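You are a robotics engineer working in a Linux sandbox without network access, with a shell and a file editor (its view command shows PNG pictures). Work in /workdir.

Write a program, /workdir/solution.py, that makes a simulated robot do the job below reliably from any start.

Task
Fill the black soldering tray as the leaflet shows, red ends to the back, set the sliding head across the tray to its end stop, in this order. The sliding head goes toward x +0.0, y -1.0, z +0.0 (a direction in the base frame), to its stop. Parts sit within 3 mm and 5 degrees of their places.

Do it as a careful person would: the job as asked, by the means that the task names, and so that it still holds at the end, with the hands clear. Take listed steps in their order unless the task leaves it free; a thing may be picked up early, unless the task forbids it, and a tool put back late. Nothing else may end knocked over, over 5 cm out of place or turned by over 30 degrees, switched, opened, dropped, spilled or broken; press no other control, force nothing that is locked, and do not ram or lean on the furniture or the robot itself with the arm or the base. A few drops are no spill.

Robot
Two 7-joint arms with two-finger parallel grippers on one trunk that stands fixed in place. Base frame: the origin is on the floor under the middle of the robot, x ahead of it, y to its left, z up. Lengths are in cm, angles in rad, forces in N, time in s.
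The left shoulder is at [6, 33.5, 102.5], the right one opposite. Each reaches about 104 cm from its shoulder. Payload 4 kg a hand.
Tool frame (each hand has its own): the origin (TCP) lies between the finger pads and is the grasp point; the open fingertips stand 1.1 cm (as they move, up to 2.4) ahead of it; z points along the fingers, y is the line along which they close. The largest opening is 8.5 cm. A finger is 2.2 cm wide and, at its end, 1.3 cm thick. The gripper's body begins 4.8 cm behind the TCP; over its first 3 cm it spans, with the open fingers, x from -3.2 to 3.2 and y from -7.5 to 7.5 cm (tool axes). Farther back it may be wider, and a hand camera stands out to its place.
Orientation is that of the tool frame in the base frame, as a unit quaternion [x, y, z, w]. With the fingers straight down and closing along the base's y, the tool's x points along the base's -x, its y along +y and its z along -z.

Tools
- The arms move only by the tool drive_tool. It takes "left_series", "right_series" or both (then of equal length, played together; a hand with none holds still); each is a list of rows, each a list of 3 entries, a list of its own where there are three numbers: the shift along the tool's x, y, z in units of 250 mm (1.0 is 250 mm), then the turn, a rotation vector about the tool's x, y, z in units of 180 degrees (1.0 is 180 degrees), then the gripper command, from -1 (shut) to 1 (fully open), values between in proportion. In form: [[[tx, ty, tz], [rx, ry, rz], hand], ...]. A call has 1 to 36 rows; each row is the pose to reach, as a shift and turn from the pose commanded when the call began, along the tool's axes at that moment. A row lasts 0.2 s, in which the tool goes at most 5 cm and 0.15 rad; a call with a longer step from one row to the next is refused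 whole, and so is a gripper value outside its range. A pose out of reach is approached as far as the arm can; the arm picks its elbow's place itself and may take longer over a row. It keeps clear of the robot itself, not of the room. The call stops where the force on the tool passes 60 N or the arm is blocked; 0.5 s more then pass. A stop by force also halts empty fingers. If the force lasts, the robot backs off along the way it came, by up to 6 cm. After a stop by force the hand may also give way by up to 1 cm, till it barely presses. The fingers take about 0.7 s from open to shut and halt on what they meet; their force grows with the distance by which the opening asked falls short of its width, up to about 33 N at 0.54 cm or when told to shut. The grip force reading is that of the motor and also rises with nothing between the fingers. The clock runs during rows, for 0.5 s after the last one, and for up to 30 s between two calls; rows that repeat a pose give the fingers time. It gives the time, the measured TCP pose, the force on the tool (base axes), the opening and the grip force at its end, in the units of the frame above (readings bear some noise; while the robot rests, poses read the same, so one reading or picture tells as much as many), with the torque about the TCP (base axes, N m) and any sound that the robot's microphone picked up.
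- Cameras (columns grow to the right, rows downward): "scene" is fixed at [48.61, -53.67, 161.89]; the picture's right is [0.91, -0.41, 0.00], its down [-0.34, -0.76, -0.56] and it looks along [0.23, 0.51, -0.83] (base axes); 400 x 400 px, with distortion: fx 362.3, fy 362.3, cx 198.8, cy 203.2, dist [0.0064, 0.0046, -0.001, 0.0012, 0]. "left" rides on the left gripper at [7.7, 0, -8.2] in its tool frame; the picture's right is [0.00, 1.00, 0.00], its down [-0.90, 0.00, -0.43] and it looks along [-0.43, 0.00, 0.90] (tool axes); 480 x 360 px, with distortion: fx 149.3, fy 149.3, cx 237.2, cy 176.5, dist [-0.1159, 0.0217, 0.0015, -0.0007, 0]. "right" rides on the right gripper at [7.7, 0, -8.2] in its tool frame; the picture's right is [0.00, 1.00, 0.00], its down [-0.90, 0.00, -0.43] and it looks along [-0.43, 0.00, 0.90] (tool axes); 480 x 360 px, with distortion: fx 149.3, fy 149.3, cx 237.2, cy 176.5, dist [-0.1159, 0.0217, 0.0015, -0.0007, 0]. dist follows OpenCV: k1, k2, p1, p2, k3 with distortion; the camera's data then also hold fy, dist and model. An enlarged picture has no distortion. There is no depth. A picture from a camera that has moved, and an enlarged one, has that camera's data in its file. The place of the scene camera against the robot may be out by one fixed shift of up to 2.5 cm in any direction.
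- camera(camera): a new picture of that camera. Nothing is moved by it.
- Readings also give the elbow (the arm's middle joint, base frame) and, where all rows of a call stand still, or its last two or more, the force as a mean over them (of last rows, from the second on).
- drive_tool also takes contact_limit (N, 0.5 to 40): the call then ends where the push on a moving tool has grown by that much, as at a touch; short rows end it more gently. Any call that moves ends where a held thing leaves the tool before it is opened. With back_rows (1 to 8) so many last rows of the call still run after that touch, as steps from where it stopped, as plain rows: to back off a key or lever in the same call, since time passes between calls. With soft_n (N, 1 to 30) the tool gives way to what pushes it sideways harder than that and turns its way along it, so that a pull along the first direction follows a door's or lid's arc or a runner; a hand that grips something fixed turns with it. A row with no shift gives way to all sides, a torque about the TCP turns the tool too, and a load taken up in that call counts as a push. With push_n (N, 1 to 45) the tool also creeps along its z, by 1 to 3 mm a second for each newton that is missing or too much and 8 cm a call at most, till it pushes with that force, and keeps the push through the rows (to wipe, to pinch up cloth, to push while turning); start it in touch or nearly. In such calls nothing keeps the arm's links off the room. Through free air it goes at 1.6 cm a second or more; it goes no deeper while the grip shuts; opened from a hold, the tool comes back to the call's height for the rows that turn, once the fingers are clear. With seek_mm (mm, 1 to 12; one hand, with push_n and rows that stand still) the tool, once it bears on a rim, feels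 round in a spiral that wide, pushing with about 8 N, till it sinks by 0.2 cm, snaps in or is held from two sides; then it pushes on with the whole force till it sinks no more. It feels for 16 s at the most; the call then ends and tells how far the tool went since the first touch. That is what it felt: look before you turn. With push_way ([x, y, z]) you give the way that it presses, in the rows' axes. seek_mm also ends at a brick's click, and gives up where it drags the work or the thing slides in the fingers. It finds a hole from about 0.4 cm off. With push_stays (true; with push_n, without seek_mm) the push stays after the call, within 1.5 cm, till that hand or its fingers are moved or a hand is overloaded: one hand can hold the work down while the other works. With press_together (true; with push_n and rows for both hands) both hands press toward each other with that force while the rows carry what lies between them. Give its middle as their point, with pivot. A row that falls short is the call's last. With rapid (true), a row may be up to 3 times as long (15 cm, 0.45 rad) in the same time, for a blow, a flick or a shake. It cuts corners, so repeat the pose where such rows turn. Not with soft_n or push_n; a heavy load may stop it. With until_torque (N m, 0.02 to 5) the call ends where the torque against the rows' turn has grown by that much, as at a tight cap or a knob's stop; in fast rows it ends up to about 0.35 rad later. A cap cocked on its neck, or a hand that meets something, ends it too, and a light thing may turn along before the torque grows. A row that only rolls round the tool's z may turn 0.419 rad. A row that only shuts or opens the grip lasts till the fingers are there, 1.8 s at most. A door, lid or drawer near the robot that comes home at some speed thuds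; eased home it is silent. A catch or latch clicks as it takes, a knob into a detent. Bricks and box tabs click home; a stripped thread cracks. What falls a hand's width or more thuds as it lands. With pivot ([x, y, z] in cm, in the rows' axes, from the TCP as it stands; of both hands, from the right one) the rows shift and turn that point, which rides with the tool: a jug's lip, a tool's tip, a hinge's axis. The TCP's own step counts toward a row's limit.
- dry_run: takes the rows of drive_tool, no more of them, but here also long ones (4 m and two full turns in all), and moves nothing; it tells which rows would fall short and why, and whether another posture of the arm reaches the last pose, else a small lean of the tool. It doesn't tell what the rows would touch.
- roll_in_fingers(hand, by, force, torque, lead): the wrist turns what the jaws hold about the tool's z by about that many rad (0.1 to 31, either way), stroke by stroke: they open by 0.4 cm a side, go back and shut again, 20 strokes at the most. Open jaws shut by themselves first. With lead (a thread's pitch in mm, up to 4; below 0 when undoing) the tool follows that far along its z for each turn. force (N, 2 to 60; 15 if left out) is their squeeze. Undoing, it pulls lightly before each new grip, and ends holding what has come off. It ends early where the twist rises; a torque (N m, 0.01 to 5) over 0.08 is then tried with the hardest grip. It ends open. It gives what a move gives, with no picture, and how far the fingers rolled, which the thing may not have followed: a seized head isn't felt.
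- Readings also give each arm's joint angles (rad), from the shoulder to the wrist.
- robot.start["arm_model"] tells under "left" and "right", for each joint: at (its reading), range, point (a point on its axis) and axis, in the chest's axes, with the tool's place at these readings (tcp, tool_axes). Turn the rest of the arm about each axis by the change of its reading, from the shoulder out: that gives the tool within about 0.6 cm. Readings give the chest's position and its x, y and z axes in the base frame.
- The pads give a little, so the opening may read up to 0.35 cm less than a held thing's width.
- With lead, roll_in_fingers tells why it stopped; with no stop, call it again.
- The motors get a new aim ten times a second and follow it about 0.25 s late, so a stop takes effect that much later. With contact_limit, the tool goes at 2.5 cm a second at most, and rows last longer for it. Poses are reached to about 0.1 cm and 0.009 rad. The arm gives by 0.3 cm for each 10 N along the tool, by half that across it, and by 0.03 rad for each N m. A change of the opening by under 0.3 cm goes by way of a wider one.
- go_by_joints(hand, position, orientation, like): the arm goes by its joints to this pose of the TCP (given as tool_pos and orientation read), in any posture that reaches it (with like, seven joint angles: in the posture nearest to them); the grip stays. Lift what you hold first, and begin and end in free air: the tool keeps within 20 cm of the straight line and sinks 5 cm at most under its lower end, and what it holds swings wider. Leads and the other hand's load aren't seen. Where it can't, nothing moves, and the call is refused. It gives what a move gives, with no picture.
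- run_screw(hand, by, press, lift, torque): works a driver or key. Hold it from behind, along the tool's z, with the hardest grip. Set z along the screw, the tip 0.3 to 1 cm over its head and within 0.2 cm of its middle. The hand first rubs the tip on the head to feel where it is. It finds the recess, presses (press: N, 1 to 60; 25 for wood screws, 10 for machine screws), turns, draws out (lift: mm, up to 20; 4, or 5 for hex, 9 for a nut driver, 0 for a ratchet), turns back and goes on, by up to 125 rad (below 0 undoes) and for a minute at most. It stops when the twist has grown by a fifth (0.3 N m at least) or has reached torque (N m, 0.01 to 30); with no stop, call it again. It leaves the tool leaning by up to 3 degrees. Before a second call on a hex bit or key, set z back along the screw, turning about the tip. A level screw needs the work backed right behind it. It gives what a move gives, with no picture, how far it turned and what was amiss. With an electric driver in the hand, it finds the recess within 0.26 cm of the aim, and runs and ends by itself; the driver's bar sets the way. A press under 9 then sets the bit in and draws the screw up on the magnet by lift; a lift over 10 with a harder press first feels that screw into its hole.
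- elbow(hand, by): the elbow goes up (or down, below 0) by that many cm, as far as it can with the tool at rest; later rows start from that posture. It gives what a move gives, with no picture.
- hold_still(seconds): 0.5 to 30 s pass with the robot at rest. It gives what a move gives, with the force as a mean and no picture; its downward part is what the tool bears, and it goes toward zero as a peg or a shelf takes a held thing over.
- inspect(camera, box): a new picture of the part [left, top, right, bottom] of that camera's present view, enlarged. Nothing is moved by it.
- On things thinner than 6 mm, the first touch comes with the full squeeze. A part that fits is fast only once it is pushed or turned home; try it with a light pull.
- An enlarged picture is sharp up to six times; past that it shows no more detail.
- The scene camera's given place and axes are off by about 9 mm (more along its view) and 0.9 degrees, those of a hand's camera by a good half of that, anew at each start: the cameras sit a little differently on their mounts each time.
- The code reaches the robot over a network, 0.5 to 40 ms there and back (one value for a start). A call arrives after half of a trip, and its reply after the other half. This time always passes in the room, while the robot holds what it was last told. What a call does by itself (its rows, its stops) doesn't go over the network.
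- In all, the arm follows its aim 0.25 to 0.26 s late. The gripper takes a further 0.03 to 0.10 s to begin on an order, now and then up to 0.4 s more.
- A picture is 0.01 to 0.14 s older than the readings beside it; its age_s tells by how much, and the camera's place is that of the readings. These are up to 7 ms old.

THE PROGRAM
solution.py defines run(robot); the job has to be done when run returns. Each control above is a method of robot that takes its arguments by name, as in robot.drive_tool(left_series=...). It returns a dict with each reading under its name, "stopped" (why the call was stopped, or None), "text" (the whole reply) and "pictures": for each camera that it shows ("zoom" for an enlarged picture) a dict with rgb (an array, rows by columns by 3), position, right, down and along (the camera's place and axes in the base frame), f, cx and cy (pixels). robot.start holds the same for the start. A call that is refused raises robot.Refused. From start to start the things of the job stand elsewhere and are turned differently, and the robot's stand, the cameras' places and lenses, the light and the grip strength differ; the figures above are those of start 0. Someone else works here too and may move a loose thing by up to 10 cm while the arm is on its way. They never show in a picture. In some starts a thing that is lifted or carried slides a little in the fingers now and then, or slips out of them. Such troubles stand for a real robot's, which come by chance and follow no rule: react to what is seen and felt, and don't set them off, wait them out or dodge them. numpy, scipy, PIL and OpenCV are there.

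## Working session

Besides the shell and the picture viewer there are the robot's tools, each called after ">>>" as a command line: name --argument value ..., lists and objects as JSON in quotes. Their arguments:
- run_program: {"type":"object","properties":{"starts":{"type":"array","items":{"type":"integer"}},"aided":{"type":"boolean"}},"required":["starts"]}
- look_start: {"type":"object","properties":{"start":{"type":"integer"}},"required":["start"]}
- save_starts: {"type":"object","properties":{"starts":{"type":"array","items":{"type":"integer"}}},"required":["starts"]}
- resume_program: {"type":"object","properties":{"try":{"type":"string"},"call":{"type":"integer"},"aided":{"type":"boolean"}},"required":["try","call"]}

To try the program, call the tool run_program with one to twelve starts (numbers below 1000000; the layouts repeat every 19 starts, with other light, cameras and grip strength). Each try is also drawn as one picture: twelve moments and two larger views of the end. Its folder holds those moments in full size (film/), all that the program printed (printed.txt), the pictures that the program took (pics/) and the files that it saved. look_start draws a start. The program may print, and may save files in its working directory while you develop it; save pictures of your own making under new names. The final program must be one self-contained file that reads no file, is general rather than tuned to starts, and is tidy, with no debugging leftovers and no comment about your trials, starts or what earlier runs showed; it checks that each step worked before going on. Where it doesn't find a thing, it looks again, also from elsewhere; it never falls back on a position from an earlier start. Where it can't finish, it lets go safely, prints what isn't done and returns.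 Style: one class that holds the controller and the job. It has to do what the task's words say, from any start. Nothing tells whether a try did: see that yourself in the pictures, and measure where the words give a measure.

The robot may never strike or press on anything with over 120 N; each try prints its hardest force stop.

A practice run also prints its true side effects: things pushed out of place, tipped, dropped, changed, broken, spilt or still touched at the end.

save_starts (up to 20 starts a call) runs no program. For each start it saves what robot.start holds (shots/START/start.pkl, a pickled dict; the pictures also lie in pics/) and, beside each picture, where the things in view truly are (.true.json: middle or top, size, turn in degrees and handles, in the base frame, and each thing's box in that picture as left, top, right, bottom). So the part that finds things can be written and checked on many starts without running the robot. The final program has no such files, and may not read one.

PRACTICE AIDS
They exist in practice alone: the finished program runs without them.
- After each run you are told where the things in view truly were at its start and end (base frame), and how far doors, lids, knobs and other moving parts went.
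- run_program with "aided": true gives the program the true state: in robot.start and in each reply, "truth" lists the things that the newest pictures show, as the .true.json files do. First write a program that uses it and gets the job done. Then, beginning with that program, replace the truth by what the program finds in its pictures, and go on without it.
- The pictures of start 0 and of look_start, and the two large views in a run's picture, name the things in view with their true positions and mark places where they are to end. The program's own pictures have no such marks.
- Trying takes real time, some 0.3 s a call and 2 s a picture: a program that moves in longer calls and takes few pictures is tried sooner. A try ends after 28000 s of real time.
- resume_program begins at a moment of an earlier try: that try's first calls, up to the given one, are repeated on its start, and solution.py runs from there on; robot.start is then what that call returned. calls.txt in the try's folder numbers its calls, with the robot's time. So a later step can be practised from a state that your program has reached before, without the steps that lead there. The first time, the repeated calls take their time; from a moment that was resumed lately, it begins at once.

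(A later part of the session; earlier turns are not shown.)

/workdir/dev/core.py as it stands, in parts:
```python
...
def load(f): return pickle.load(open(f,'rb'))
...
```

View /workdir/start0/pics/000_scene.png

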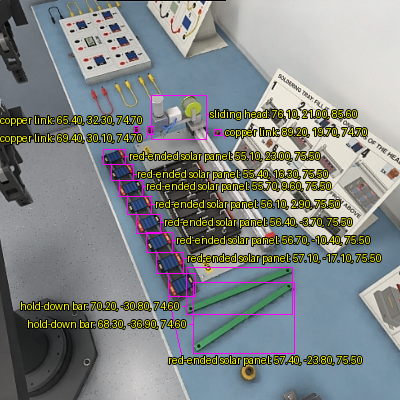

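```bash
cd /workdir; ls runs/006_start1 runs/005_start1 runs/004_start1 runs/003_start1; cat shots/1/pics/*scene*.true.json | head -c 3500; echo; cat solution.py; cat dev/mont.py; cat dev/fing.py
```

```text
runs/003_start1:
calls.txt
film
film.png
leaf.pkl
leaf.png
leaf0.pkl
leaf0.png
leaf1.pkl
leaf1.png
leaf2.pkl
leaf2.png
leaf3.pkl
leaf3.png
leaf4.pkl
leaf4.png
leaf5.pkl
leaf5.png
leafl.pkl
leafl.png
leafz.pkl
leafz.png
pics
printed.txt
solution.py

runs/004_start1:
bar.pkl
bar.png
bar_0.pkl
bar_0.png
bar_1.pkl
bar_1.png
bar_2.pkl
bar_2.png
calls.txt
film
film.png
leaf.pkl
leaf.png
leaf0.pkl
leaf0.png
leaf1.pkl
leaf1.png
leaf2.pkl
leaf2.png
leaf3.pkl
leaf3.png
leaf4.pkl
leaf4.png
leaf5.pkl
leaf5.png
leaf6.pkl
leaf6.png
leaf7.pkl
leaf7.png
leaf8.pkl
leaf8.png
link.pkl
link.png
link_0.pkl
link_0.png
link_1.pkl
link_1.png
link_2.pkl
link_2.png
pics
printed.txt
solution.py
tray.pkl
tray.png
tray_0.pkl
tray_0.png
tray_1.pkl
tray_1.png
tray_2.pkl
tray_2.png
tray_3.pkl
tray_3.png
tray_4.pkl
tray_4.png
tray_5.pkl
tray_5.png
tray_6.pkl
tray_6.png
tray_7.pkl
tray_7.png

runs/005_start1:
calls.txt
film
film.png
pics
printed.txt
sc.pkl
sc.png
sc_l.pkl
sc_l.png
side.pkl
side.png
side_z.pkl
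side_z.png
solution.py
top.pkl
top.png
top_z.pkl
top_z.png
v0.pkl
v0.png
v0_0.pkl
v0_0.png
v0_1.pkl
v0_1.png
v0_2.pkl
v0_2.png
v0_3.pkl
v0_3.png
v0_all.pkl
v0_all.png
v1.pkl
v1.png
v1_0.pkl
v1_0.png
v1_1.pkl
v1_1.png
v1_2.pkl
v1_2.png
v1_3.pkl
v1_3.png
v1_all.pkl
v1_all.png
v2.pkl
v2.png
v2_0.pkl
v2_0.png
v2_1.pkl
v2_1.png
v2_2.pkl
v2_2.png
v2_3.pkl
v2_3.png
v2_all.pkl
v2_all.png
v3.pkl
v3.png
v3_0.pkl
v3_0.png
v3_1.pkl
v3_1.png
v3_2.pkl
v3_2.png
v3_3.pkl
v3_3.png
v3_all.pkl
v3_all.png
v4.pkl
v4.png
v4_0.pkl
v4_0.png
v4_1.pkl
v4_1.png
v4_2.pkl
v4_2.png
v4_3.pkl
v4_3.png
v4_all.pkl
v4_all.png
v5.pkl
v5.png
v5_0.pkl
v5_0.png
v5_1.pkl
v5_1.png
v5_2.pkl
v5_2.png
v5_3.pkl
v5_3.png
v5_all.pkl
v5_all.png
v6.pkl
v6.png
v6_0.pkl
v6_0.png
v6_1.pkl
v6_1.png
v6_2.pkl
v6_2.png
v6_3.pkl
v6_3.png
v6_all.pkl
v6_all.png
v7.pkl
v7.png
v7_0.pkl
v7_0.png
v7_1.pkl
v7_1.png
v7_2.pkl
v7_2.png
v7_3.pkl
v7_3.png
v7_all.pkl
v7_all.png

runs/006_start1:
b0.pkl
b0.png
b0_0.pkl
b0_0.png
b0_1.pkl
b0_1.png
b0_all.pkl
b0_all.png
b1.pkl
b1.png
b1_0.pkl
b1_0.png
b1_1.pkl
b1_1.png
b1_all.pkl
b1_all.png
b2.pkl
b2.png
b2_0.pkl
b2_0.png
b2_1.pkl
b2_1.png
b2_all.pkl
b2_all.png
calls.txt
film
film.png
fing0.pkl
fing0.png
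fing0_z.pkl
fing0_z.png
fing1.pkl
fing1.png
fing1_z.pkl
fing1_z.png
fing2.pkl
fing2.png
fing2_z.pkl
fing2_z.png
fing3.pkl
fing3.png
fing3_z.pkl
fing3_z.png
fing4.pkl
fing4.png
fing4_z.pkl
fing4_z.png
g0.pkl
g0.png
g0_0.pkl
g0_0.png
g0_all.pkl
g0_all.png
g1.pkl
g1.png
g1_0.pkl
g1_0.png
g1_all.pkl
g1_all.png
g2.pkl
g2.png
g2_0.pkl
g2_0.png
g3.pkl
g3.png
g3_0.pkl
g3_0.png
l0.pkl
l0.png
l0_0.pkl
l0_0.png
l0_all.pkl
l0_all.png
l1.pkl
l1.png
l1_0.pkl
l1_0.png
l1_all.pkl
l1_all.png
l2.pkl
l2.png
l2_0.pkl
l2_0.png
l2_all.pkl
l2_all.png
l3.pkl
l3.png
l3_0.pkl
l3_0.png
l3_all.pkl
l3_all.png
m0.pkl
m0.png
m0_all.pkl
m0_all.png
m1.pkl
m1.png
m1_all.pkl
m1_all.png
m2.pkl
m2.png
m2_all.pkl
m2_all.png
m3.pkl
m3.png
m3_all.pkl
m3_all.png
p0.pkl
p0.png
p0_0.pkl
p0_0.png
p0_all.pkl
p0_all.png
p1.pkl
p1.png
p1_0.pkl
p1_0.png
p1_all.pkl
p1_all.png
p2.pkl
p2.png
p2_0.pkl
p2_0.png
p2_all.pkl
p2_all.png
pics
printed.txt
solution.py
t0.pkl
t0.png
t0_all.pkl
t0_all.png
t1.pkl
t1.png
t1_all.pkl
t1_all.png
t2.pkl
t2.png
t2_all.pkl
t2_all.png
t3.pkl
t3.png
t3_all.pkl
t3_all.png
t4.pkl
t4.png
t4_all.pkl
t4_all.png
{"time_s": 0.0, "things": [{"name": "red-ended solar panel", "centre": [57.5, 29.0, 75.5], "size": [5.8, 3.6, 0.3], "yaw": 179.0, "tilt": 0, "foot_top_z": [75.4, 75.7], "box": [195, 299, 223, 315]}, {"name": "red-ended solar panel", "centre": [57.5, 22.3, 75.5], "size": [5.8, 3.6, 0.3], "yaw": -179.0, "tilt": 0, "foot_top_z": [75.4, 75.7], "box": [196, 272, 223, 286]}, {"name": "red-ended solar panel", "centre": [57.4, 15.6, 75.5], "size": [5.8, 3.6, 0.3], "yaw": 0.0, "tilt": 0, "foot_top_z": [75.4, 75.7], "box": [197, 247, 222, 260]}, {"name": "red-ended solar panel", "centre": [57.3, 8.9, 75.5], "size": [5.8, 3.6, 0.3], "yaw": 178.0, "tilt": 0, "foot_top_z": [75.4, 75.7], "box": [198, 225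, 222, 237]}, {"name": "red-ended solar panel", "centre": [57.3, 2.2, 75.5], "size": [5.8, 3.6, 0.3], "yaw": -2.0, "tilt": 0, "foot_top_z": [75.4, 75.7], "box": [200, 206, 222, 217]}, {"name": "red-ended solar panel", "centre": [57.2, -4.5, 75.5], "size": [5.8, 3.6, 0.3], "yaw": 179.0, "tilt": 0, "foot_top_z": [75.4, 75.7], "box": [200, 188, 222, 197]}, {"name": "red-ended solar panel", "centre": [57.1, -11.2, 75.5], "size": [5.8, 3.6, 0.3], "yaw": 177.0, "tilt": 0, "foot_top_z": [75.4, 75.7], "box": [201, 171, 222, 180]}, {"name": "red-ended solar panel", "centre": [57.0, -17.9, 75.5], "size": [5.8, 3.6, 0.3], "yaw": -1.0, "tilt": 0, "foot_top_z": [75.4, 75.7], "box": [202, 156, 222, 165]}, {"name": "copper link", "centre": [64.9, 31.8, 74.7], "size": [1.4, 1.9, 1.4], "yaw": -13.0, "tilt": 0, "foot_top_z": [74.0, 75.4], "box": [169, 317, 178, 327]}, {"name": "copper link", "centre": [68.4, 31.8, 74.7], "size": [1.4, 1.9, 1.4], "yaw": -23.0, "tilt": 0, "foot_top_z": [74.0, 75.4], "box": [152, 317, 162, 327]}, {"name": "copper link", "centre": [72.9, 33.5, 74.7], "size": [1.4, 1.9, 1.4], "yaw": -14.0, "tilt": 0, "foot_top_z": [74.0, 75.4], "box": [129, 324, 139, 334]}, {"name": "copper link", "centre": [88.3, 27.8, 74.7], "size": [1.4, 1.9, 1.4], "yaw": -17.0, "tilt": 0, "foot_top_z": [74.0, 75.4], "box": [61, 298, 72, 308]}, {"name": "hold-down bar", "centre": [72.2, -31.2, 74.6], "size": [28.2, 1.4, 1.2], "yaw": -2.0, "tilt": 0, "foot_top_z": [74.0, 75.2], "box": [120, 132, 209, 139]}, {"name": "hold-down bar", "centre": [70.7, -37.6, 74.6], "size": [28.2, 1.4, 1.2], "yaw": -11.0, "tilt": 0, "foot_top_z": [74.0, 75.2], "box": [129, 117, 213, 131]}, {"name": "sliding head", "centre": [76.1, 21.0, 85.6], "handles": [[70.5, 21.0, 91.2]], "moves": "slides", "axis": [0.0, -1.0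, 0.0], "now": 0.0, "shut_open": [0.0, 41.0], "box": [80, 212, 157, 277]}, {"name": "long panel board", "centre": [57.3, 5.6, 74.7], "size": [53.0, 6.8, 1.4], "yaw": -91.0, "tilt": 0, "foot_top_z": [74.0, 75.4], "box": [192, 155, 226, 324]}]}
import sys
exec(open('/workdir/dev/base.py').read())
def run(robot):
    b=Base(robot)
    like=[0.3,0.5,-0.1,1.4,0.0,1.1,-0.3]
    b.joints('left',[52,33,105],lean(0,10),like)
    b.joints('right',[52,-28,105],lean(0,10),like)
    # own fingers
    b.move('right',[66,-32,92],lean(0,25))
    for i,g in enumerate((1,0.2,-0.15,-0.6,-1)):
        b.move('right',[66,-32,92],grip=g,hold=4)
        b.shot('right',f'fing{i}'); z=robot.inspect(camera='right',box=[150,170,330,305]); b.save(f'fing{i}_z',z,'zoom','right')
    b.move('right',[66,-32,92],grip=1)
    # bars
    for k,(p,R) in enumerate([([66,-33,90],lean(0,25)),([62,-33,80],lean(0,25)),([72,-42,80],lean(90,30))]):
        b.move('right',p,R); b.shot('right',f'b{k}')
        b.zoom('right',f'b{k}_all',[72,-33,75],half=130)
        b.zoom('right',f'b{k}_0',[59,-31,75],half=40); b.zoom('right',f'b{k}_1',[85,-32,75],half=40)
    # left: tray for calibration
    b.move('right',[52,-28,105],lean(0,10))
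    for k,(p,R) in enumerate([([66,4,88],lean(0,22)),([70,2,88],lean(-90,22)),([62,2,88],lean(-170,5)),([66,3,88],lean(-45,40)),([66,0,86],lean(0,0))]):
        b.move('left',[p[0],p[1],100] if k==0 else p,R); b.move('left',p,R)
        b.shot('left',f't{k}'); b.zoom('left',f't{k}_all',[70.5,-2,76],half=130)
    b.move('left',[58,5,100],lean(0,15))
    for k,(p,R) in enumerate([([55,12,84],lean(0,25)),([55,26,80],lean(0,12)),([53,22,82],lean(-60,35))]):
        b.move('left',p,R); b.shot('left',f'p{k}'); b.zoom('left',f'p{k}_all',[57,20,75.5],half=130)
        b.zoom('left',f'p{k}_0',[57.5,22.3 if k else 15.6,75.5],half=50)
    b.move('left',[55,35,95],lean(0,25))
    for k,(p,R) in enumerate([([66,36,80],lean(0,25)),([63,36,80],lean(0,45)),([68,40,80],lean(-90,40)),([68,36,80],lean(-150,0))]):
        b.move('left',p,R); b.shot('left',f'l{k}'); b.zoom('left',f'l{k}_all',[72,28,78],half=150)
        b.zoom('left',f'l{k}_0',[68.4,31.8,74.7],half=35)
    b.move('left',[66,38,100],lean(-90,20))
    for k,(p,R) in enumerate([([76,38,90],lean(-90,45)),([82,33,94],lean(-20,35)),([76,25,100],lean(0,25)),([60,22,94],lean(0,45))]):
        b.move('left',p,R); b.shot('left',f'm{k}'); b.zoom('left',f'm{k}_all',[77,21,84],half=130)
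    # the left camera looks at the right gripper
    b.move('left',[55,22,105],lean(0,25))
    b.move('left',[55,14,108],lean(-90,70))
    b.move('right',[55,-14,104],lean(0,0),grip=-0.15,hold=4)
    b.shot('left','g0'); b.zoom('left','g0_all',[55,-14,112],half=110); b.zoom('left','g0_0',[55,-14,105],half=40)
    b.move('right',[55,-14,104],lean(90,0))
    b.shot('left','g1'); b.zoom('left','g1_all',[55,-14,112],half=110); b.zoom('left','g1_0',[55,-14,105],half=40)
    b.move('right',[55,-14,104],grip=-0.6,hold=4)
    b.shot('left','g2'); b.zoom('left','g2_0',[55,-14,105],half=40)
    b.move('right',[55,-14,104],grip=1,hold=4)
    b.shot('left','g3'); b.zoom('left','g3_0',[55,-14,105],half=40)
import sys
from PIL import Image
out,cols,rot=sys.argv[1],int(sys.argv[2]),int(sys.argv[3])
ims=[Image.open(f).convert('RGB').rotate(rot) for f in sys.argv[4:]]
w=max(i.size[0] for i in ims);h=max(i.size[1] for i in ims)
rows=(len(ims)+cols-1)//cols
im=Image.new('RGB',(cols*w,rows*h))
for i,x in enumerate(ims): im.paste(x,((i%cols)*w,(i//cols)*h))
im.save(out)
exec(open('/workdir/dev/core.py').read())
M=load('/workdir/dev/mounts1.pkl'); R='/workdir/runs/006_start1/'
DARK=-np.array(LIGHT)
def pads(w,tip,hw=1.1,L=3.75,th=.65,hw2=1.1):
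    E=[]
    for s in (1,-1):
        y=s*w/2; yo=y+s*th
        ch=[(hw,yo,tip-2.0),(hw2,yo,tip-.5),None,(hw2-.4,y,tip),(-hw2+.4,y,tip),None,(-hw2,y,tip-.5),(-hw,y,tip-L+.1),None,(hw2-.12,yo-s*.05,tip-.12),(hw2-.12,y+s*.05,tip-.12),None,(-hw,y,tip-L),(-hw,y+s*.35,tip-L)]
        ch[0]=(hw2,yo,tip-1.0)
        for a,b in zip(ch,ch[1:]):
            if a is not None and b is not None:
                E.append(line(a,b,DARK,.1) if s<0 else line(b,a,DARK,.1))
    return np.vstack(E)
ims=[]
for i in range(4):
    v=getview(R+f'fing{i}_z.pkl',M['right'])
    z=np.array([v.width,1.1+(0,1.05,1.25,1.35)[i],1.1,3.75,.65,1.1])
    for reach in (8,5,3,2):
        E=pads(*z); 
        q,n,st,ins=find_edges(v,carry(v.tool,E[:,:3]),E[:,3:6]@v.tool[:3,:3].T,E[:,6:9],reach)
        ok=st>.03
        def f(x):
            E2=pads(*x[:6])
            if len(E2)!=len(E): 
                return np.full(ok.sum()+3,1e3)
            return np.r_[((pix(v,carry(v.tool,E2[:,:3]+[x[6],x[7],0]))-q)*n).sum(1)[ok],(x[2]-1.1)*30,x[6]*1,x[7]*1]
        s=least_squares(f,np.r_[z,0,0] if reach==8 else s.x,loss='soft_l1',f_scale=.5); z=s.x[:6]
    print(v.width,s.x,ok.mean(),np.median(abs(s.fun)))
    ims.append(overlay(v,carry(v.tool,pads(*z)[:,:3]+[s.x[6],s.x[7],0])))
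show('/tmp/a.png',np.vstack([np.hstack(ims[:2]),np.hstack(ims[2:])]))
```

```bash
cd /workdir; python3 - <<'E'
import pickle,numpy as np,json,glob
for s in range(19):
    T={}
    for f in sorted(glob.glob(f'shots/{s}/pics/*.true.json')):
        d=json.load(open(f))
        L=d if isinstance(d,list) else d.get('things',d)
        for t in L:
            T[(t['name'],tuple(t.get('middle',t.get('top',[0]))))]=t
    print(s,'links',[(k[1][:2],t.get('turn')) for k,t in T.items() if 'link' in k[0]],'bars',[(k[1][:2],t.get('turn')) for k,t in T.items() if 'bar' in k[0]])
E
```

```text
0 links [((0,), None)] bars [((0,), None)]
1 links [((0,), None)] bars [((0,), None)]
2 links [((0,), None)] bars [((0,), None)]
3 links [((0,), None)] bars [((0,), None)]
4 links [((0,), None)] bars [((0,), None)]
5 links [((0,), None)] bars [((0,), None)]
6 links [((0,), None)] bars [((0,), None)]
7 links [((0,), None)] bars [((0,), None)]
8 links [((0,), None)] bars [((0,), None)]
9 links [((0,), None)] bars [((0,), None)]
10 links [((0,), None)] bars [((0,), None)]
11 links [((0,), None)] bars [((0,), None)]
12 links [((0,), None)] bars [((0,), None)]
13 links [((0,), None)] bars [((0,), None)]
14 links [((0,), None)] bars [((0,), None)]
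15 links [((0,), None)] bars [((0,), None)]
16 links [((0,), None)] bars [((0,), None)]
17 links [((0,), None)] bars [((0,), None)]
18 links [((0,), None)] bars [((0,), None)]
```

```bash
cd /workdir; python3 - <<'E'
import pickle,numpy as np,json,glob
for s in range(19):
    T={}
    for f in sorted(glob.glob(f'shots/{s}/pics/*.true.json')):
        d=json.load(open(f))
        for t in d['things']:
            T[(t['name'],tuple(t['centre']))]=t
    print(s,'links',[(*k[1][:2],t['yaw']) for k,t in T.items() if 'link' in k[0]],'bars',[(*k[1][:2],t['yaw']) for k,t in T.items() if 'bar' in k[0]], 'rack',[(*k[1][:2],t['yaw']) for k,t in T.items() if 'board' in k[0]])
    d=pickle.load(open(f'shots/{s}/start.pkl','rb'))
    print('    ',d['chest position'],d['left_tool_pos'],d['right_tool_pos'],d['pictures']['scene']['position'], set(k[0] for k in T))
E
cd runs/006_start1; python3 ../../dev/mont.py /tmp/a.png 3 0 p0_all.png p1_all.png p1_0.png l0_all.png l0_0.png l1_0.png b0_all.png m0_all.png fing2_z.png
```

```text
0 links [(65.4, 32.3, -24.0), (69.4, 30.1, 9.0), (89.2, 19.7, 36.0)] bars [(70.2, -30.8, -3.0), (68.3, -36.9, 7.0)] rack []
     [-0.05, 0.1, 102.44] [41.13, 20.75, 113.82] [36.27, -10.06, 113.86] [ 48.61 -53.67 161.89] {'hold-down bar', 'copper link', 'red-ended solar panel', 'sliding head'}
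1 links [(64.9, 31.8, -13.0), (68.4, 31.8, -23.0), (72.9, 33.5, -14.0), (88.3, 27.8, -17.0)] bars [(72.2, -31.2, -2.0), (70.7, -37.6, -11.0)] rack [(57.3, 5.6, -91.0)]
     [-0.07, 0.04, 102.55] [46.0, 29.19, 110.26] [44.28, -12.36, 109.57] [ 57.51  67.38 147.83] {'hold-down bar', 'copper link', 'sliding head', 'red-ended solar panel', 'long panel board'}
2 links [(66.0, 29.7, 7.0), (73.4, 36.1, 27.0), (89.3, 23.2, -11.0), (93.0, 19.5, -8.0)] bars [(71.8, -29.1, 5.0), (64.3, -37.8, -4.0)] rack [(56.4, 6.6, -93.0)]
     [0.08, -0.05, 102.55] [44.83, 30.63, 104.83] [45.38, -7.54, 105.88] [ 32.05 -66.27 143.38] {'hold-down bar', 'copper link', 'sliding head', 'red-ended solar panel', 'long panel board'}
3 links [(72.2, 36.9, -15.0), (63.2, 32.2, -3.0), (76.0, 31.1, -32.0), (81.2, 34.5, -29.0)] bars [(74.5, -31.5, -1.0), (70.3, -38.1, -13.0)] rack [(55.0, 5.0, -88.0)]
     [0.04, -0.05, 102.46] [41.2, 20.3, 111.3] [44.38, -11.78, 107.31] [ 31.22  99.7  159.85] {'hold-down bar', 'copper link', 'sliding head', 'red-ended solar panel', 'long panel board'}
4 links [(66.4, 29.6, 8.0), (61.3, 33.0, 11.0), (85.9, 31.7, -33.0), (90.4, 29.6, 17.0)] bars [(68.9, -28.8, 6.0), (72.7, -39.9, -6.0)] rack [(55.2, 3.6, -88.0)]
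     [0.01, 0.0, 102.52] [45.11, 30.37, 108.66] [44.44, -11.78, 105.66] [ 41.82  99.39 164.33] {'hold-down bar', 'copper link', 'sliding head', 'red-ended solar panel', 'long panel board'}
5 links [(60.2, 34.5, -30.0), (68.8, 35.4, 24.0), (75.8, 32.4, 21.0), (85.2, 34.6, -12.0)] bars [(71.3, -29.2, 5.0), (73.0, -35.1, 1.0)] rack [(55.1, 2.5, -92.0)]
     [0.04, -0.02, 102.54] [45.68, 29.45, 108.94] [43.34, -15.19, 105.2] [ -4.16  82.49 162.1 ] {'hold-down bar', 'copper link', 'sliding head', 'red-ended solar panel', 'long panel board'}
6 links [(61.0, 28.5, 9.0), (67.6, 34.0, 6.0), (71.9, 36.0, 1.0)] bars [(73.8, -29.8, 1.0), (67.7, -39.2, -3.0)] rack [(54.8, 0.4, -91.0)]
     [0.04, 0.14, 102.44] [48.12, 25.13, 105.81] [43.64, -14.47, 108.62] [ 35.53 -75.52 139.31] {'hold-down bar', 'copper link', 'red test lead', 'sliding head', 'red-ended solar panel', 'long panel board'}
7 links [(71.9, 35.7, -13.0), (64.5, 28.8, 2.0), (87.3, 24.5, -13.0), (77.1, 34.0, -5.0)] bars [(67.4, -30.8, 0.0), (74.8, -38.1, -2.0)] rack [(57.2, 5.6, -90.0)]
     [0.03, -0.07, 102.58] [43.96, 31.76, 111.56] [45.18, -8.06, 110.4] [ 44.1   60.52 157.76] {'hold-down bar', 'copper link', 'sliding head', 'red-ended solar panel', 'long panel board'}
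8 links [(63.8, 31.8, 25.0), (77.1, 35.8, 5.0), (72.2, 33.6, -2.0), (73.9, 29.5, -1.0)] bars [(65.2, -29.1, 7.0), (74.2, -39.7, 3.0)] rack [(56.5, 3.4, -93.0)]
     [-0.06, -0.05, 102.51] [47.52, 26.66, 105.07] [44.67, -11.53, 106.2] [ 30.04  70.18 140.88] {'hold-down bar', 'copper link', 'sliding head', 'red-ended solar panel', 'long panel board'}
9 links [(66.0, 34.9, 8.0), (70.6, 31.7, 19.0), (84.6, 29.6, 16.0), (76.7, 31.3, -1.0)] bars [(66.5, -29.3, -2.0), (75.1, -38.1, 23.0)] rack [(55.6, 7.5, -93.0)]
     [-0.01, -0.02, 102.47] [39.99, 22.8, 110.84] [45.17, -8.68, 110.45] [ 46.23  64.84 150.77] {'hold-down bar', 'copper link', 'sliding head', 'red-ended solar panel', 'long panel board'}
10 links [(63.7, 33.4, -12.0), (64.3, 28.6, 13.0), (86.4, 28.9, 23.0), (77.9, 32.9, 31.0)] bars [(73.8, -29.1, 8.0), (74.8, -36.9, 9.0)] rack [(57.4, 10.4, -91.0)]
     [0.13, 0.05, 102.5] [40.71, 21.5, 109.52] [36.95, -7.19, 114.1] [ 47.72  47.32 166.41] {'hold-down bar', 'copper link', 'sliding head', 'red-ended solar panel', 'long panel board'}
11 links [(93.8, 24.6, 18.0)] bars [(69.8, -29.3, -9.0), (68.9, -36.3, -5.0)] rack []
     [-0.1, 0.02, 102.4] [47.53, 36.13, 107.28] [37.06, -6.26, 114.21] [  11.15 -127.12  185.28] {'hold-down bar', 'yellow test lead', 'copper link', 'red plug', 'red test lead', 'red-ended solar panel', 'sliding head'}
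12 links [(63.0, 34.5, -13.0), (70.2, 33.9, -29.0), (85.2, 32.1, 27.0), (89.2, 24.4, 36.0)] bars [(65.2, -28.0, 2.0), (72.9, -38.7, 18.0)] rack []
     [-0.05, 0.06, 102.52] [44.6, 31.17, 107.11] [44.07, -13.22, 113.08] [ 54.47  74.4  139.16] {'hold-down bar', 'copper link', 'red test lead', 'red-ended solar panel', 'sliding head'}
13 links [(66.5, 29.8, 24.0), (64.8, 35.9, 11.0), (71.8, 29.3, -15.0), (87.7, 31.4, 4.0)] bars [(70.1, -29.9, 0.0), (79.1, -39.0, -21.0)] rack [(56.2, 0.2, -90.0)]
     [0.13, 0.01, 102.45] [46.21, 28.74, 105.67] [44.27, -12.41, 105.73] [ 47.93  59.27 158.57] {'hold-down bar', 'copper link', 'sliding head', 'red-ended solar panel', 'long panel board'}
14 links [(65.3, 35.7, -20.0), (72.2, 35.7, 42.0), (76.5, 35.2, 37.0), (86.6, 29.5, 14.0)] bars [(68.4, -28.8, -7.0), (76.6, -38.9, 21.0)] rack []
     [0.03, -0.01, 102.54] [42.69, 33.71, 107.59] [44.33, -11.86, 109.22] [ 30.16  77.87 115.25] {'hold-down bar', 'copper link', 'red test lead', 'red-ended solar panel', 'sliding head'}
15 links [(65.4, 29.5, 23.0), (60.7, 32.1, 20.0), (92.9, 22.7, -21.0)] bars [(72.5, -29.7, 8.0), (77.1, -39.9, 11.0)] rack [(53.8, 4.7, -89.0)]
     [-0.01, 0.17, 102.63] [46.14, 28.66, 109.86] [43.19, -15.55, 105.92] [ 52.05 -58.48 166.04] {'hold-down bar', 'copper link', 'red test lead', 'sliding head', 'red-ended solar panel', 'long panel board'}
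16 links [(61.3, 32.8, -33.0), (86.6, 24.9, 1.0), (90.5, 23.1, -10.0)] bars [(68.4, -31.6, 1.0), (69.2, -39.9, -9.0)] rack [(53.7, 0.4, -90.0)]
     [0.04, 0.02, 102.55] [44.75, 30.92, 112.84] [44.43, -12.15, 111.21] [ 63.68 -99.55 171.36] {'hold-down bar', 'copper link', 'red test lead', 'sliding head', 'red-ended solar panel', 'long panel board'}
17 links [(73.4, 37.7, -5.0), (70.7, 32.8, 20.0), (67.3, 29.3, 1.0)] bars [(68.8, -28.8, -3.0), (78.5, -39.4, 20.0)] rack [(56.4, 1.9, -90.0)]
     [0.14, -0.04, 102.54] [41.51, 19.85, 113.63] [44.85, -10.53, 106.56] [ 36.87 -73.52 143.37] {'hold-down bar', 'copper link', 'sliding head', 'red-ended solar panel', 'long panel board'}
18 links [(61.4, 30.2, 2.0), (75.8, 35.7, -23.0), (66.4, 32.4, 1.0), (73.6, 30.4, 9.0)] bars [(71.7, -27.6, -3.0), (81.1, -35.6, 3.0)] rack [(55.0, 9.3, -89.0)]
     [0.06, -0.02, 102.57] [39.39, 23.77, 114.78] [45.22, -8.89, 107.46] [ 37.91  76.75 141.18] {'hold-down bar', 'copper link', 'sliding head', 'red-ended solar panel', 'long panel board'}
```

View /tmp/a.png

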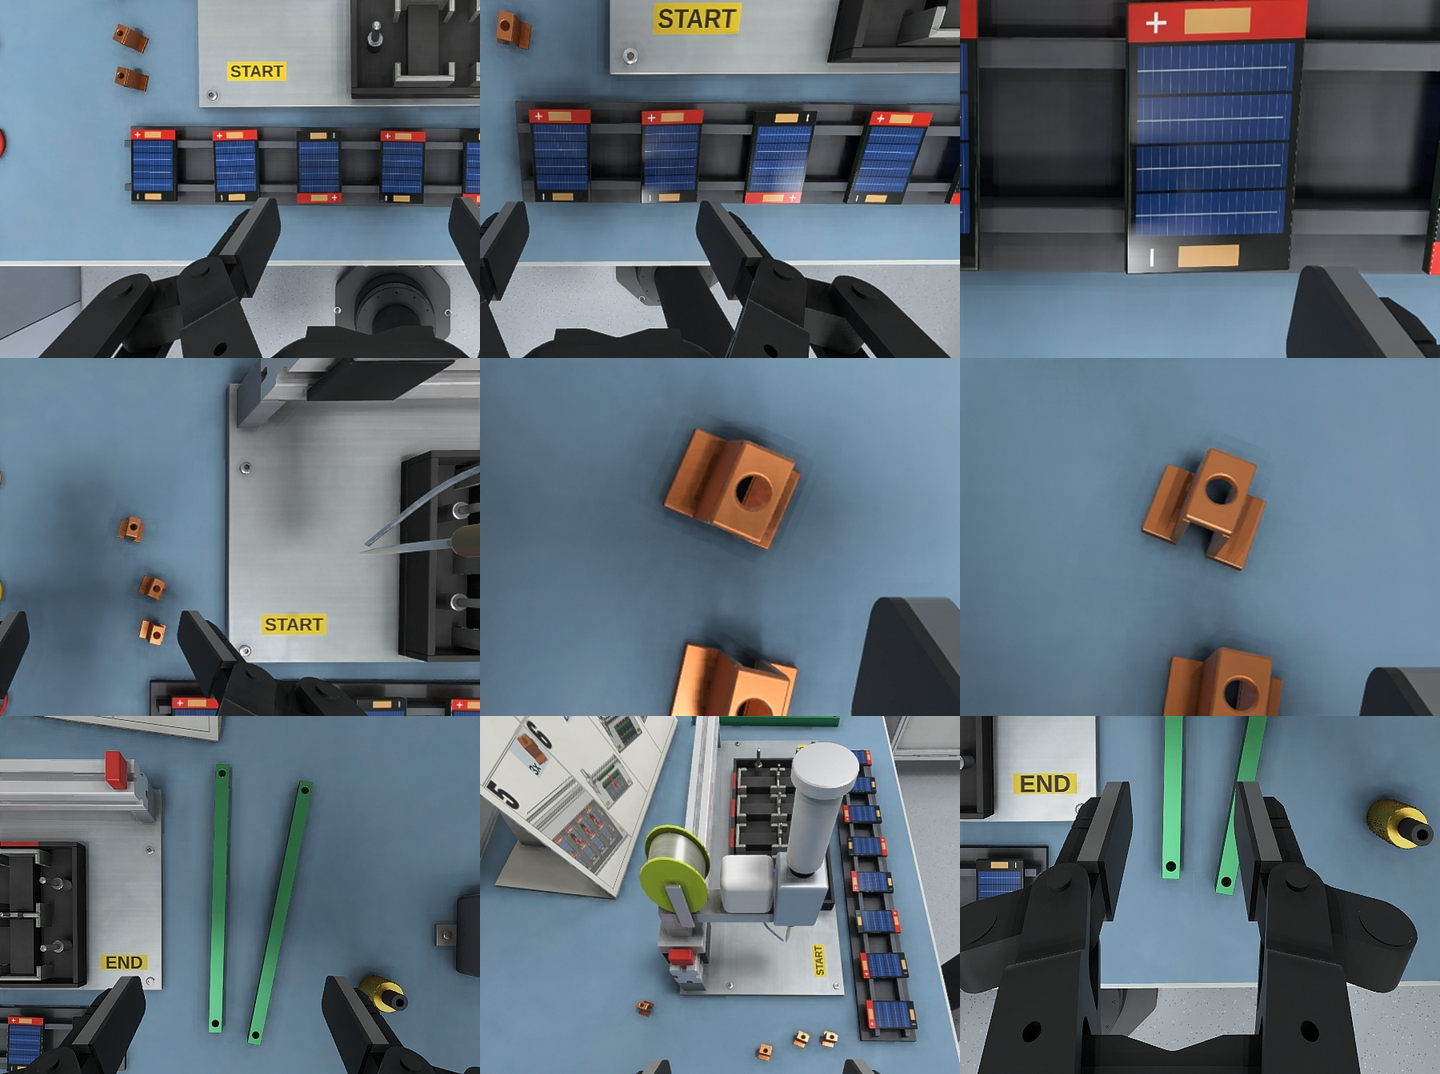

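```bash
cd /workdir/runs; python3 ../dev/mont.py /tmp/a.png 3 0 005_start1/v0_all.png 005_start1/v0_0.png 005_start1/v2_1.png 005_start1/side_z.png 004_start1/leaf1.png 004_start1/leaf2.png 004_start1/leaf3.png 004_start1/leaf4.png 004_start1/leaf5.png 004_start1/leaf6.png 004_start1/leaf7.png 004_start1/leaf8.png
```

```text
(no output)
```

View /tmp/a.png

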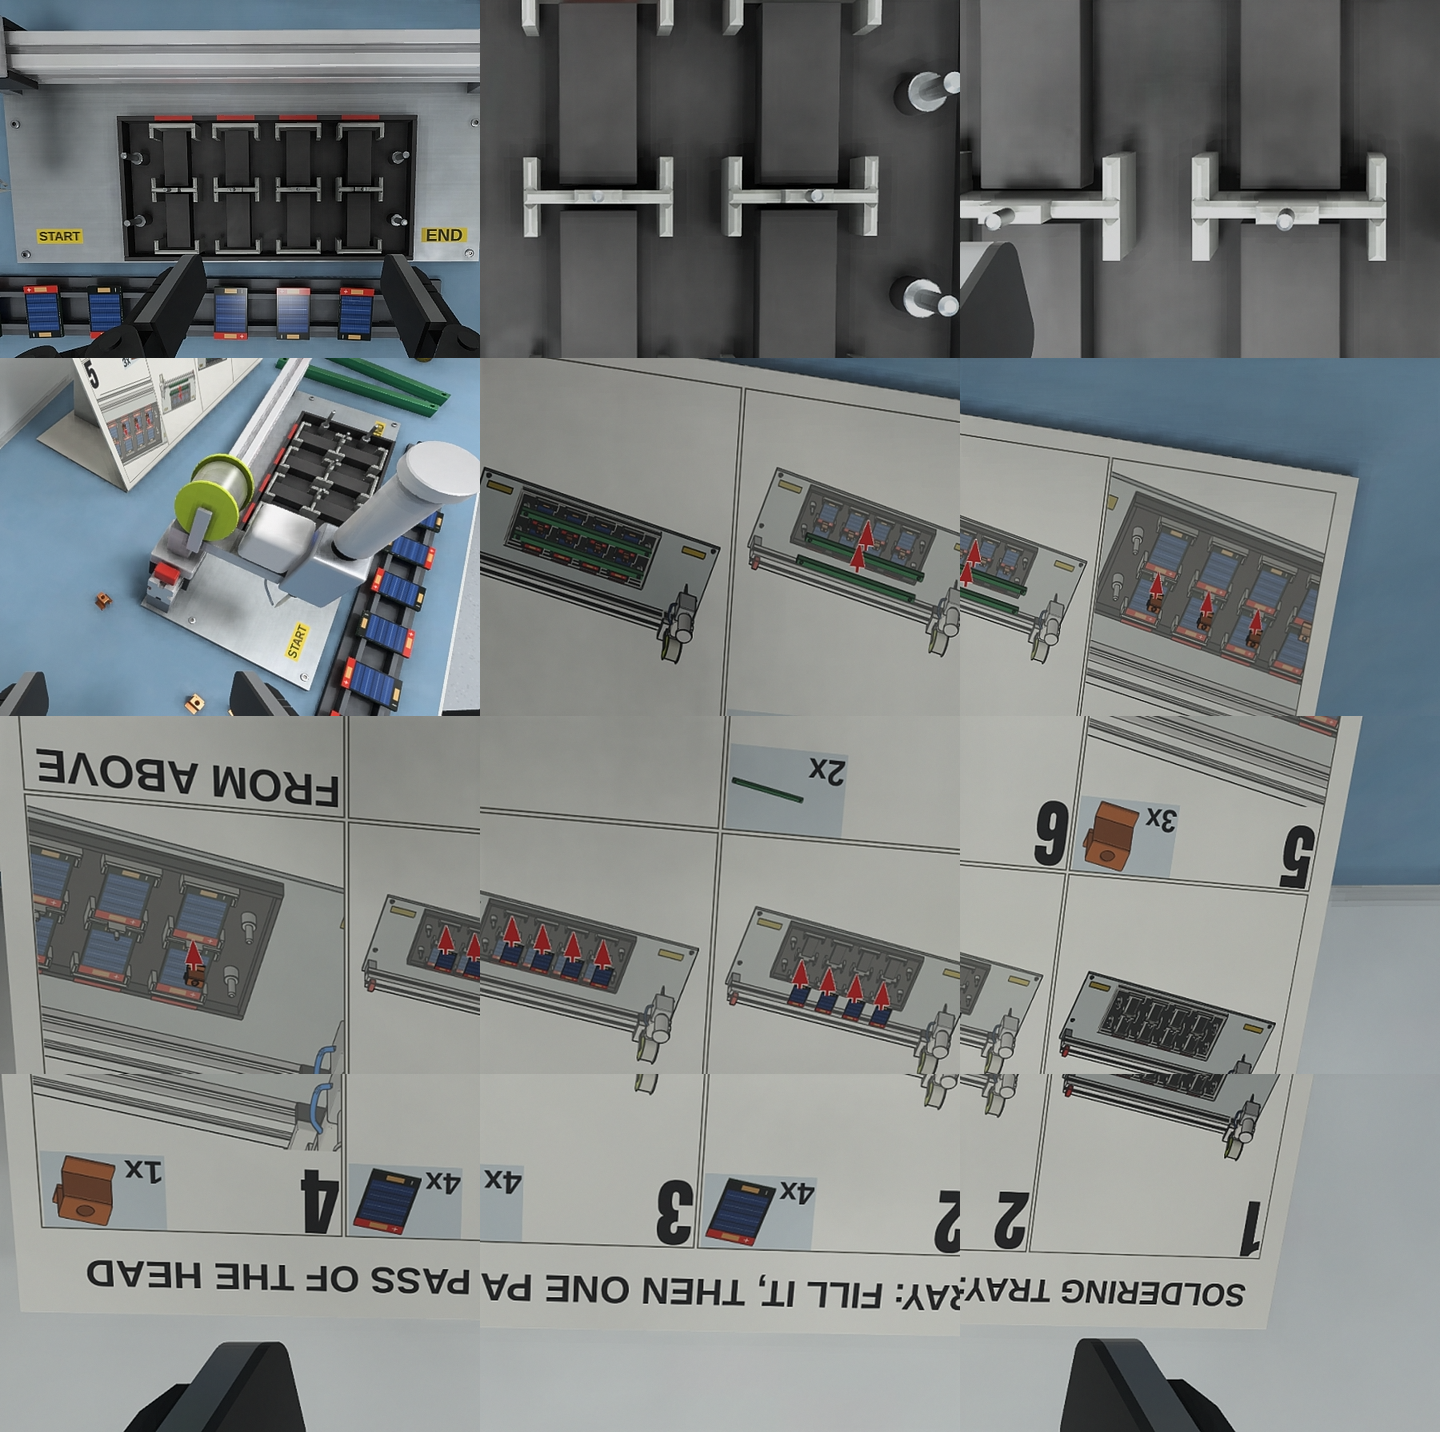

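```bash
cd /workdir; grep -n inspect runs/006_start1/calls.txt | head -12; python3 - <<'E'
import pickle,numpy as np
for n in ['fing0','fing0_z','b0_all','b0_0','b0_1','b1_all','b1_0','b1_1']:
    p=pickle.load(open(f'runs/006_start1/{n}.pkl','rb'))['pic']
    print(n,{k:(v.shape if k=='rgb' else v) for k,v in p.items() if k not in('position','right','down','along')})
d=pickle.load(open('shots/1/start.pkl','rb'))
print(d['arm_model']['left'])
print(d['text'][:1500])
E
python3 dev/mont.py /tmp/a.png 4 0 shots/{2,3,4,6,11,12,14,15,16,17,18,13}/pics/000_scene.png || ls shots/2/pics
```

```text
6:6 18.9 s inspect
9:9 20.9 s inspect
12:12 22.6 s inspect
15:15 24.4 s inspect
18:18 26.2 s inspect
22:22 28.8 s inspect
23:23 28.8 s inspect
24:24 28.8 s inspect
27:27 30.2 s inspect
28:28 30.2 s inspect
29:29 30.3 s inspect
32:32 33.7 s inspect
fing0 {'f': 149.3, 'cx': 237.2, 'cy': 176.5, 'fy': 149.3, 'dist': array([-0.1159,  0.0217,  0.0015, -0.0007,  0.    ]), 'model': 'radial', 'age_s': 0.045, 'rgb': (360, 480, 3)}
fing0_z {'f': 350.4, 'cx': 231.3, 'cy': 16.2, 'age_s': 0.042, 'rgb': (358, 480, 3)}
b0_all {'f': 236.6, 'cx': 239.5, 'cy': 211.7, 'age_s': 0.054, 'rgb': (358, 480, 3)}
b0_0 {'f': 827.4, 'cx': 312.0, 'cy': -158.8, 'age_s': 0.027, 'rgb': (358, 480, 3)}
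b0_1 {'f': 761.2, 'cx': 274.5, 'cy': 662.8, 'age_s': 0.047, 'rgb': (358, 480, 3)}
b1_all {'f': 232.0, 'cx': 237.5, 'cy': 298.7, 'age_s': 0.042, 'rgb': (358, 480, 3)}
b1_0 {'f': 823.1, 'cx': 346.8, 'cy': -158.0, 'age_s': 0.029, 'rgb': (358, 480, 3)}
b1_1 {'f': 649.3, 'cx': 275.8, 'cy': 906.5, 'age_s': 0.035, 'rgb': (358, 480, 3)}Traceback (most recent call last):
  File "<stdin>", line 6, in <module>
KeyError: 'arm_model'
```

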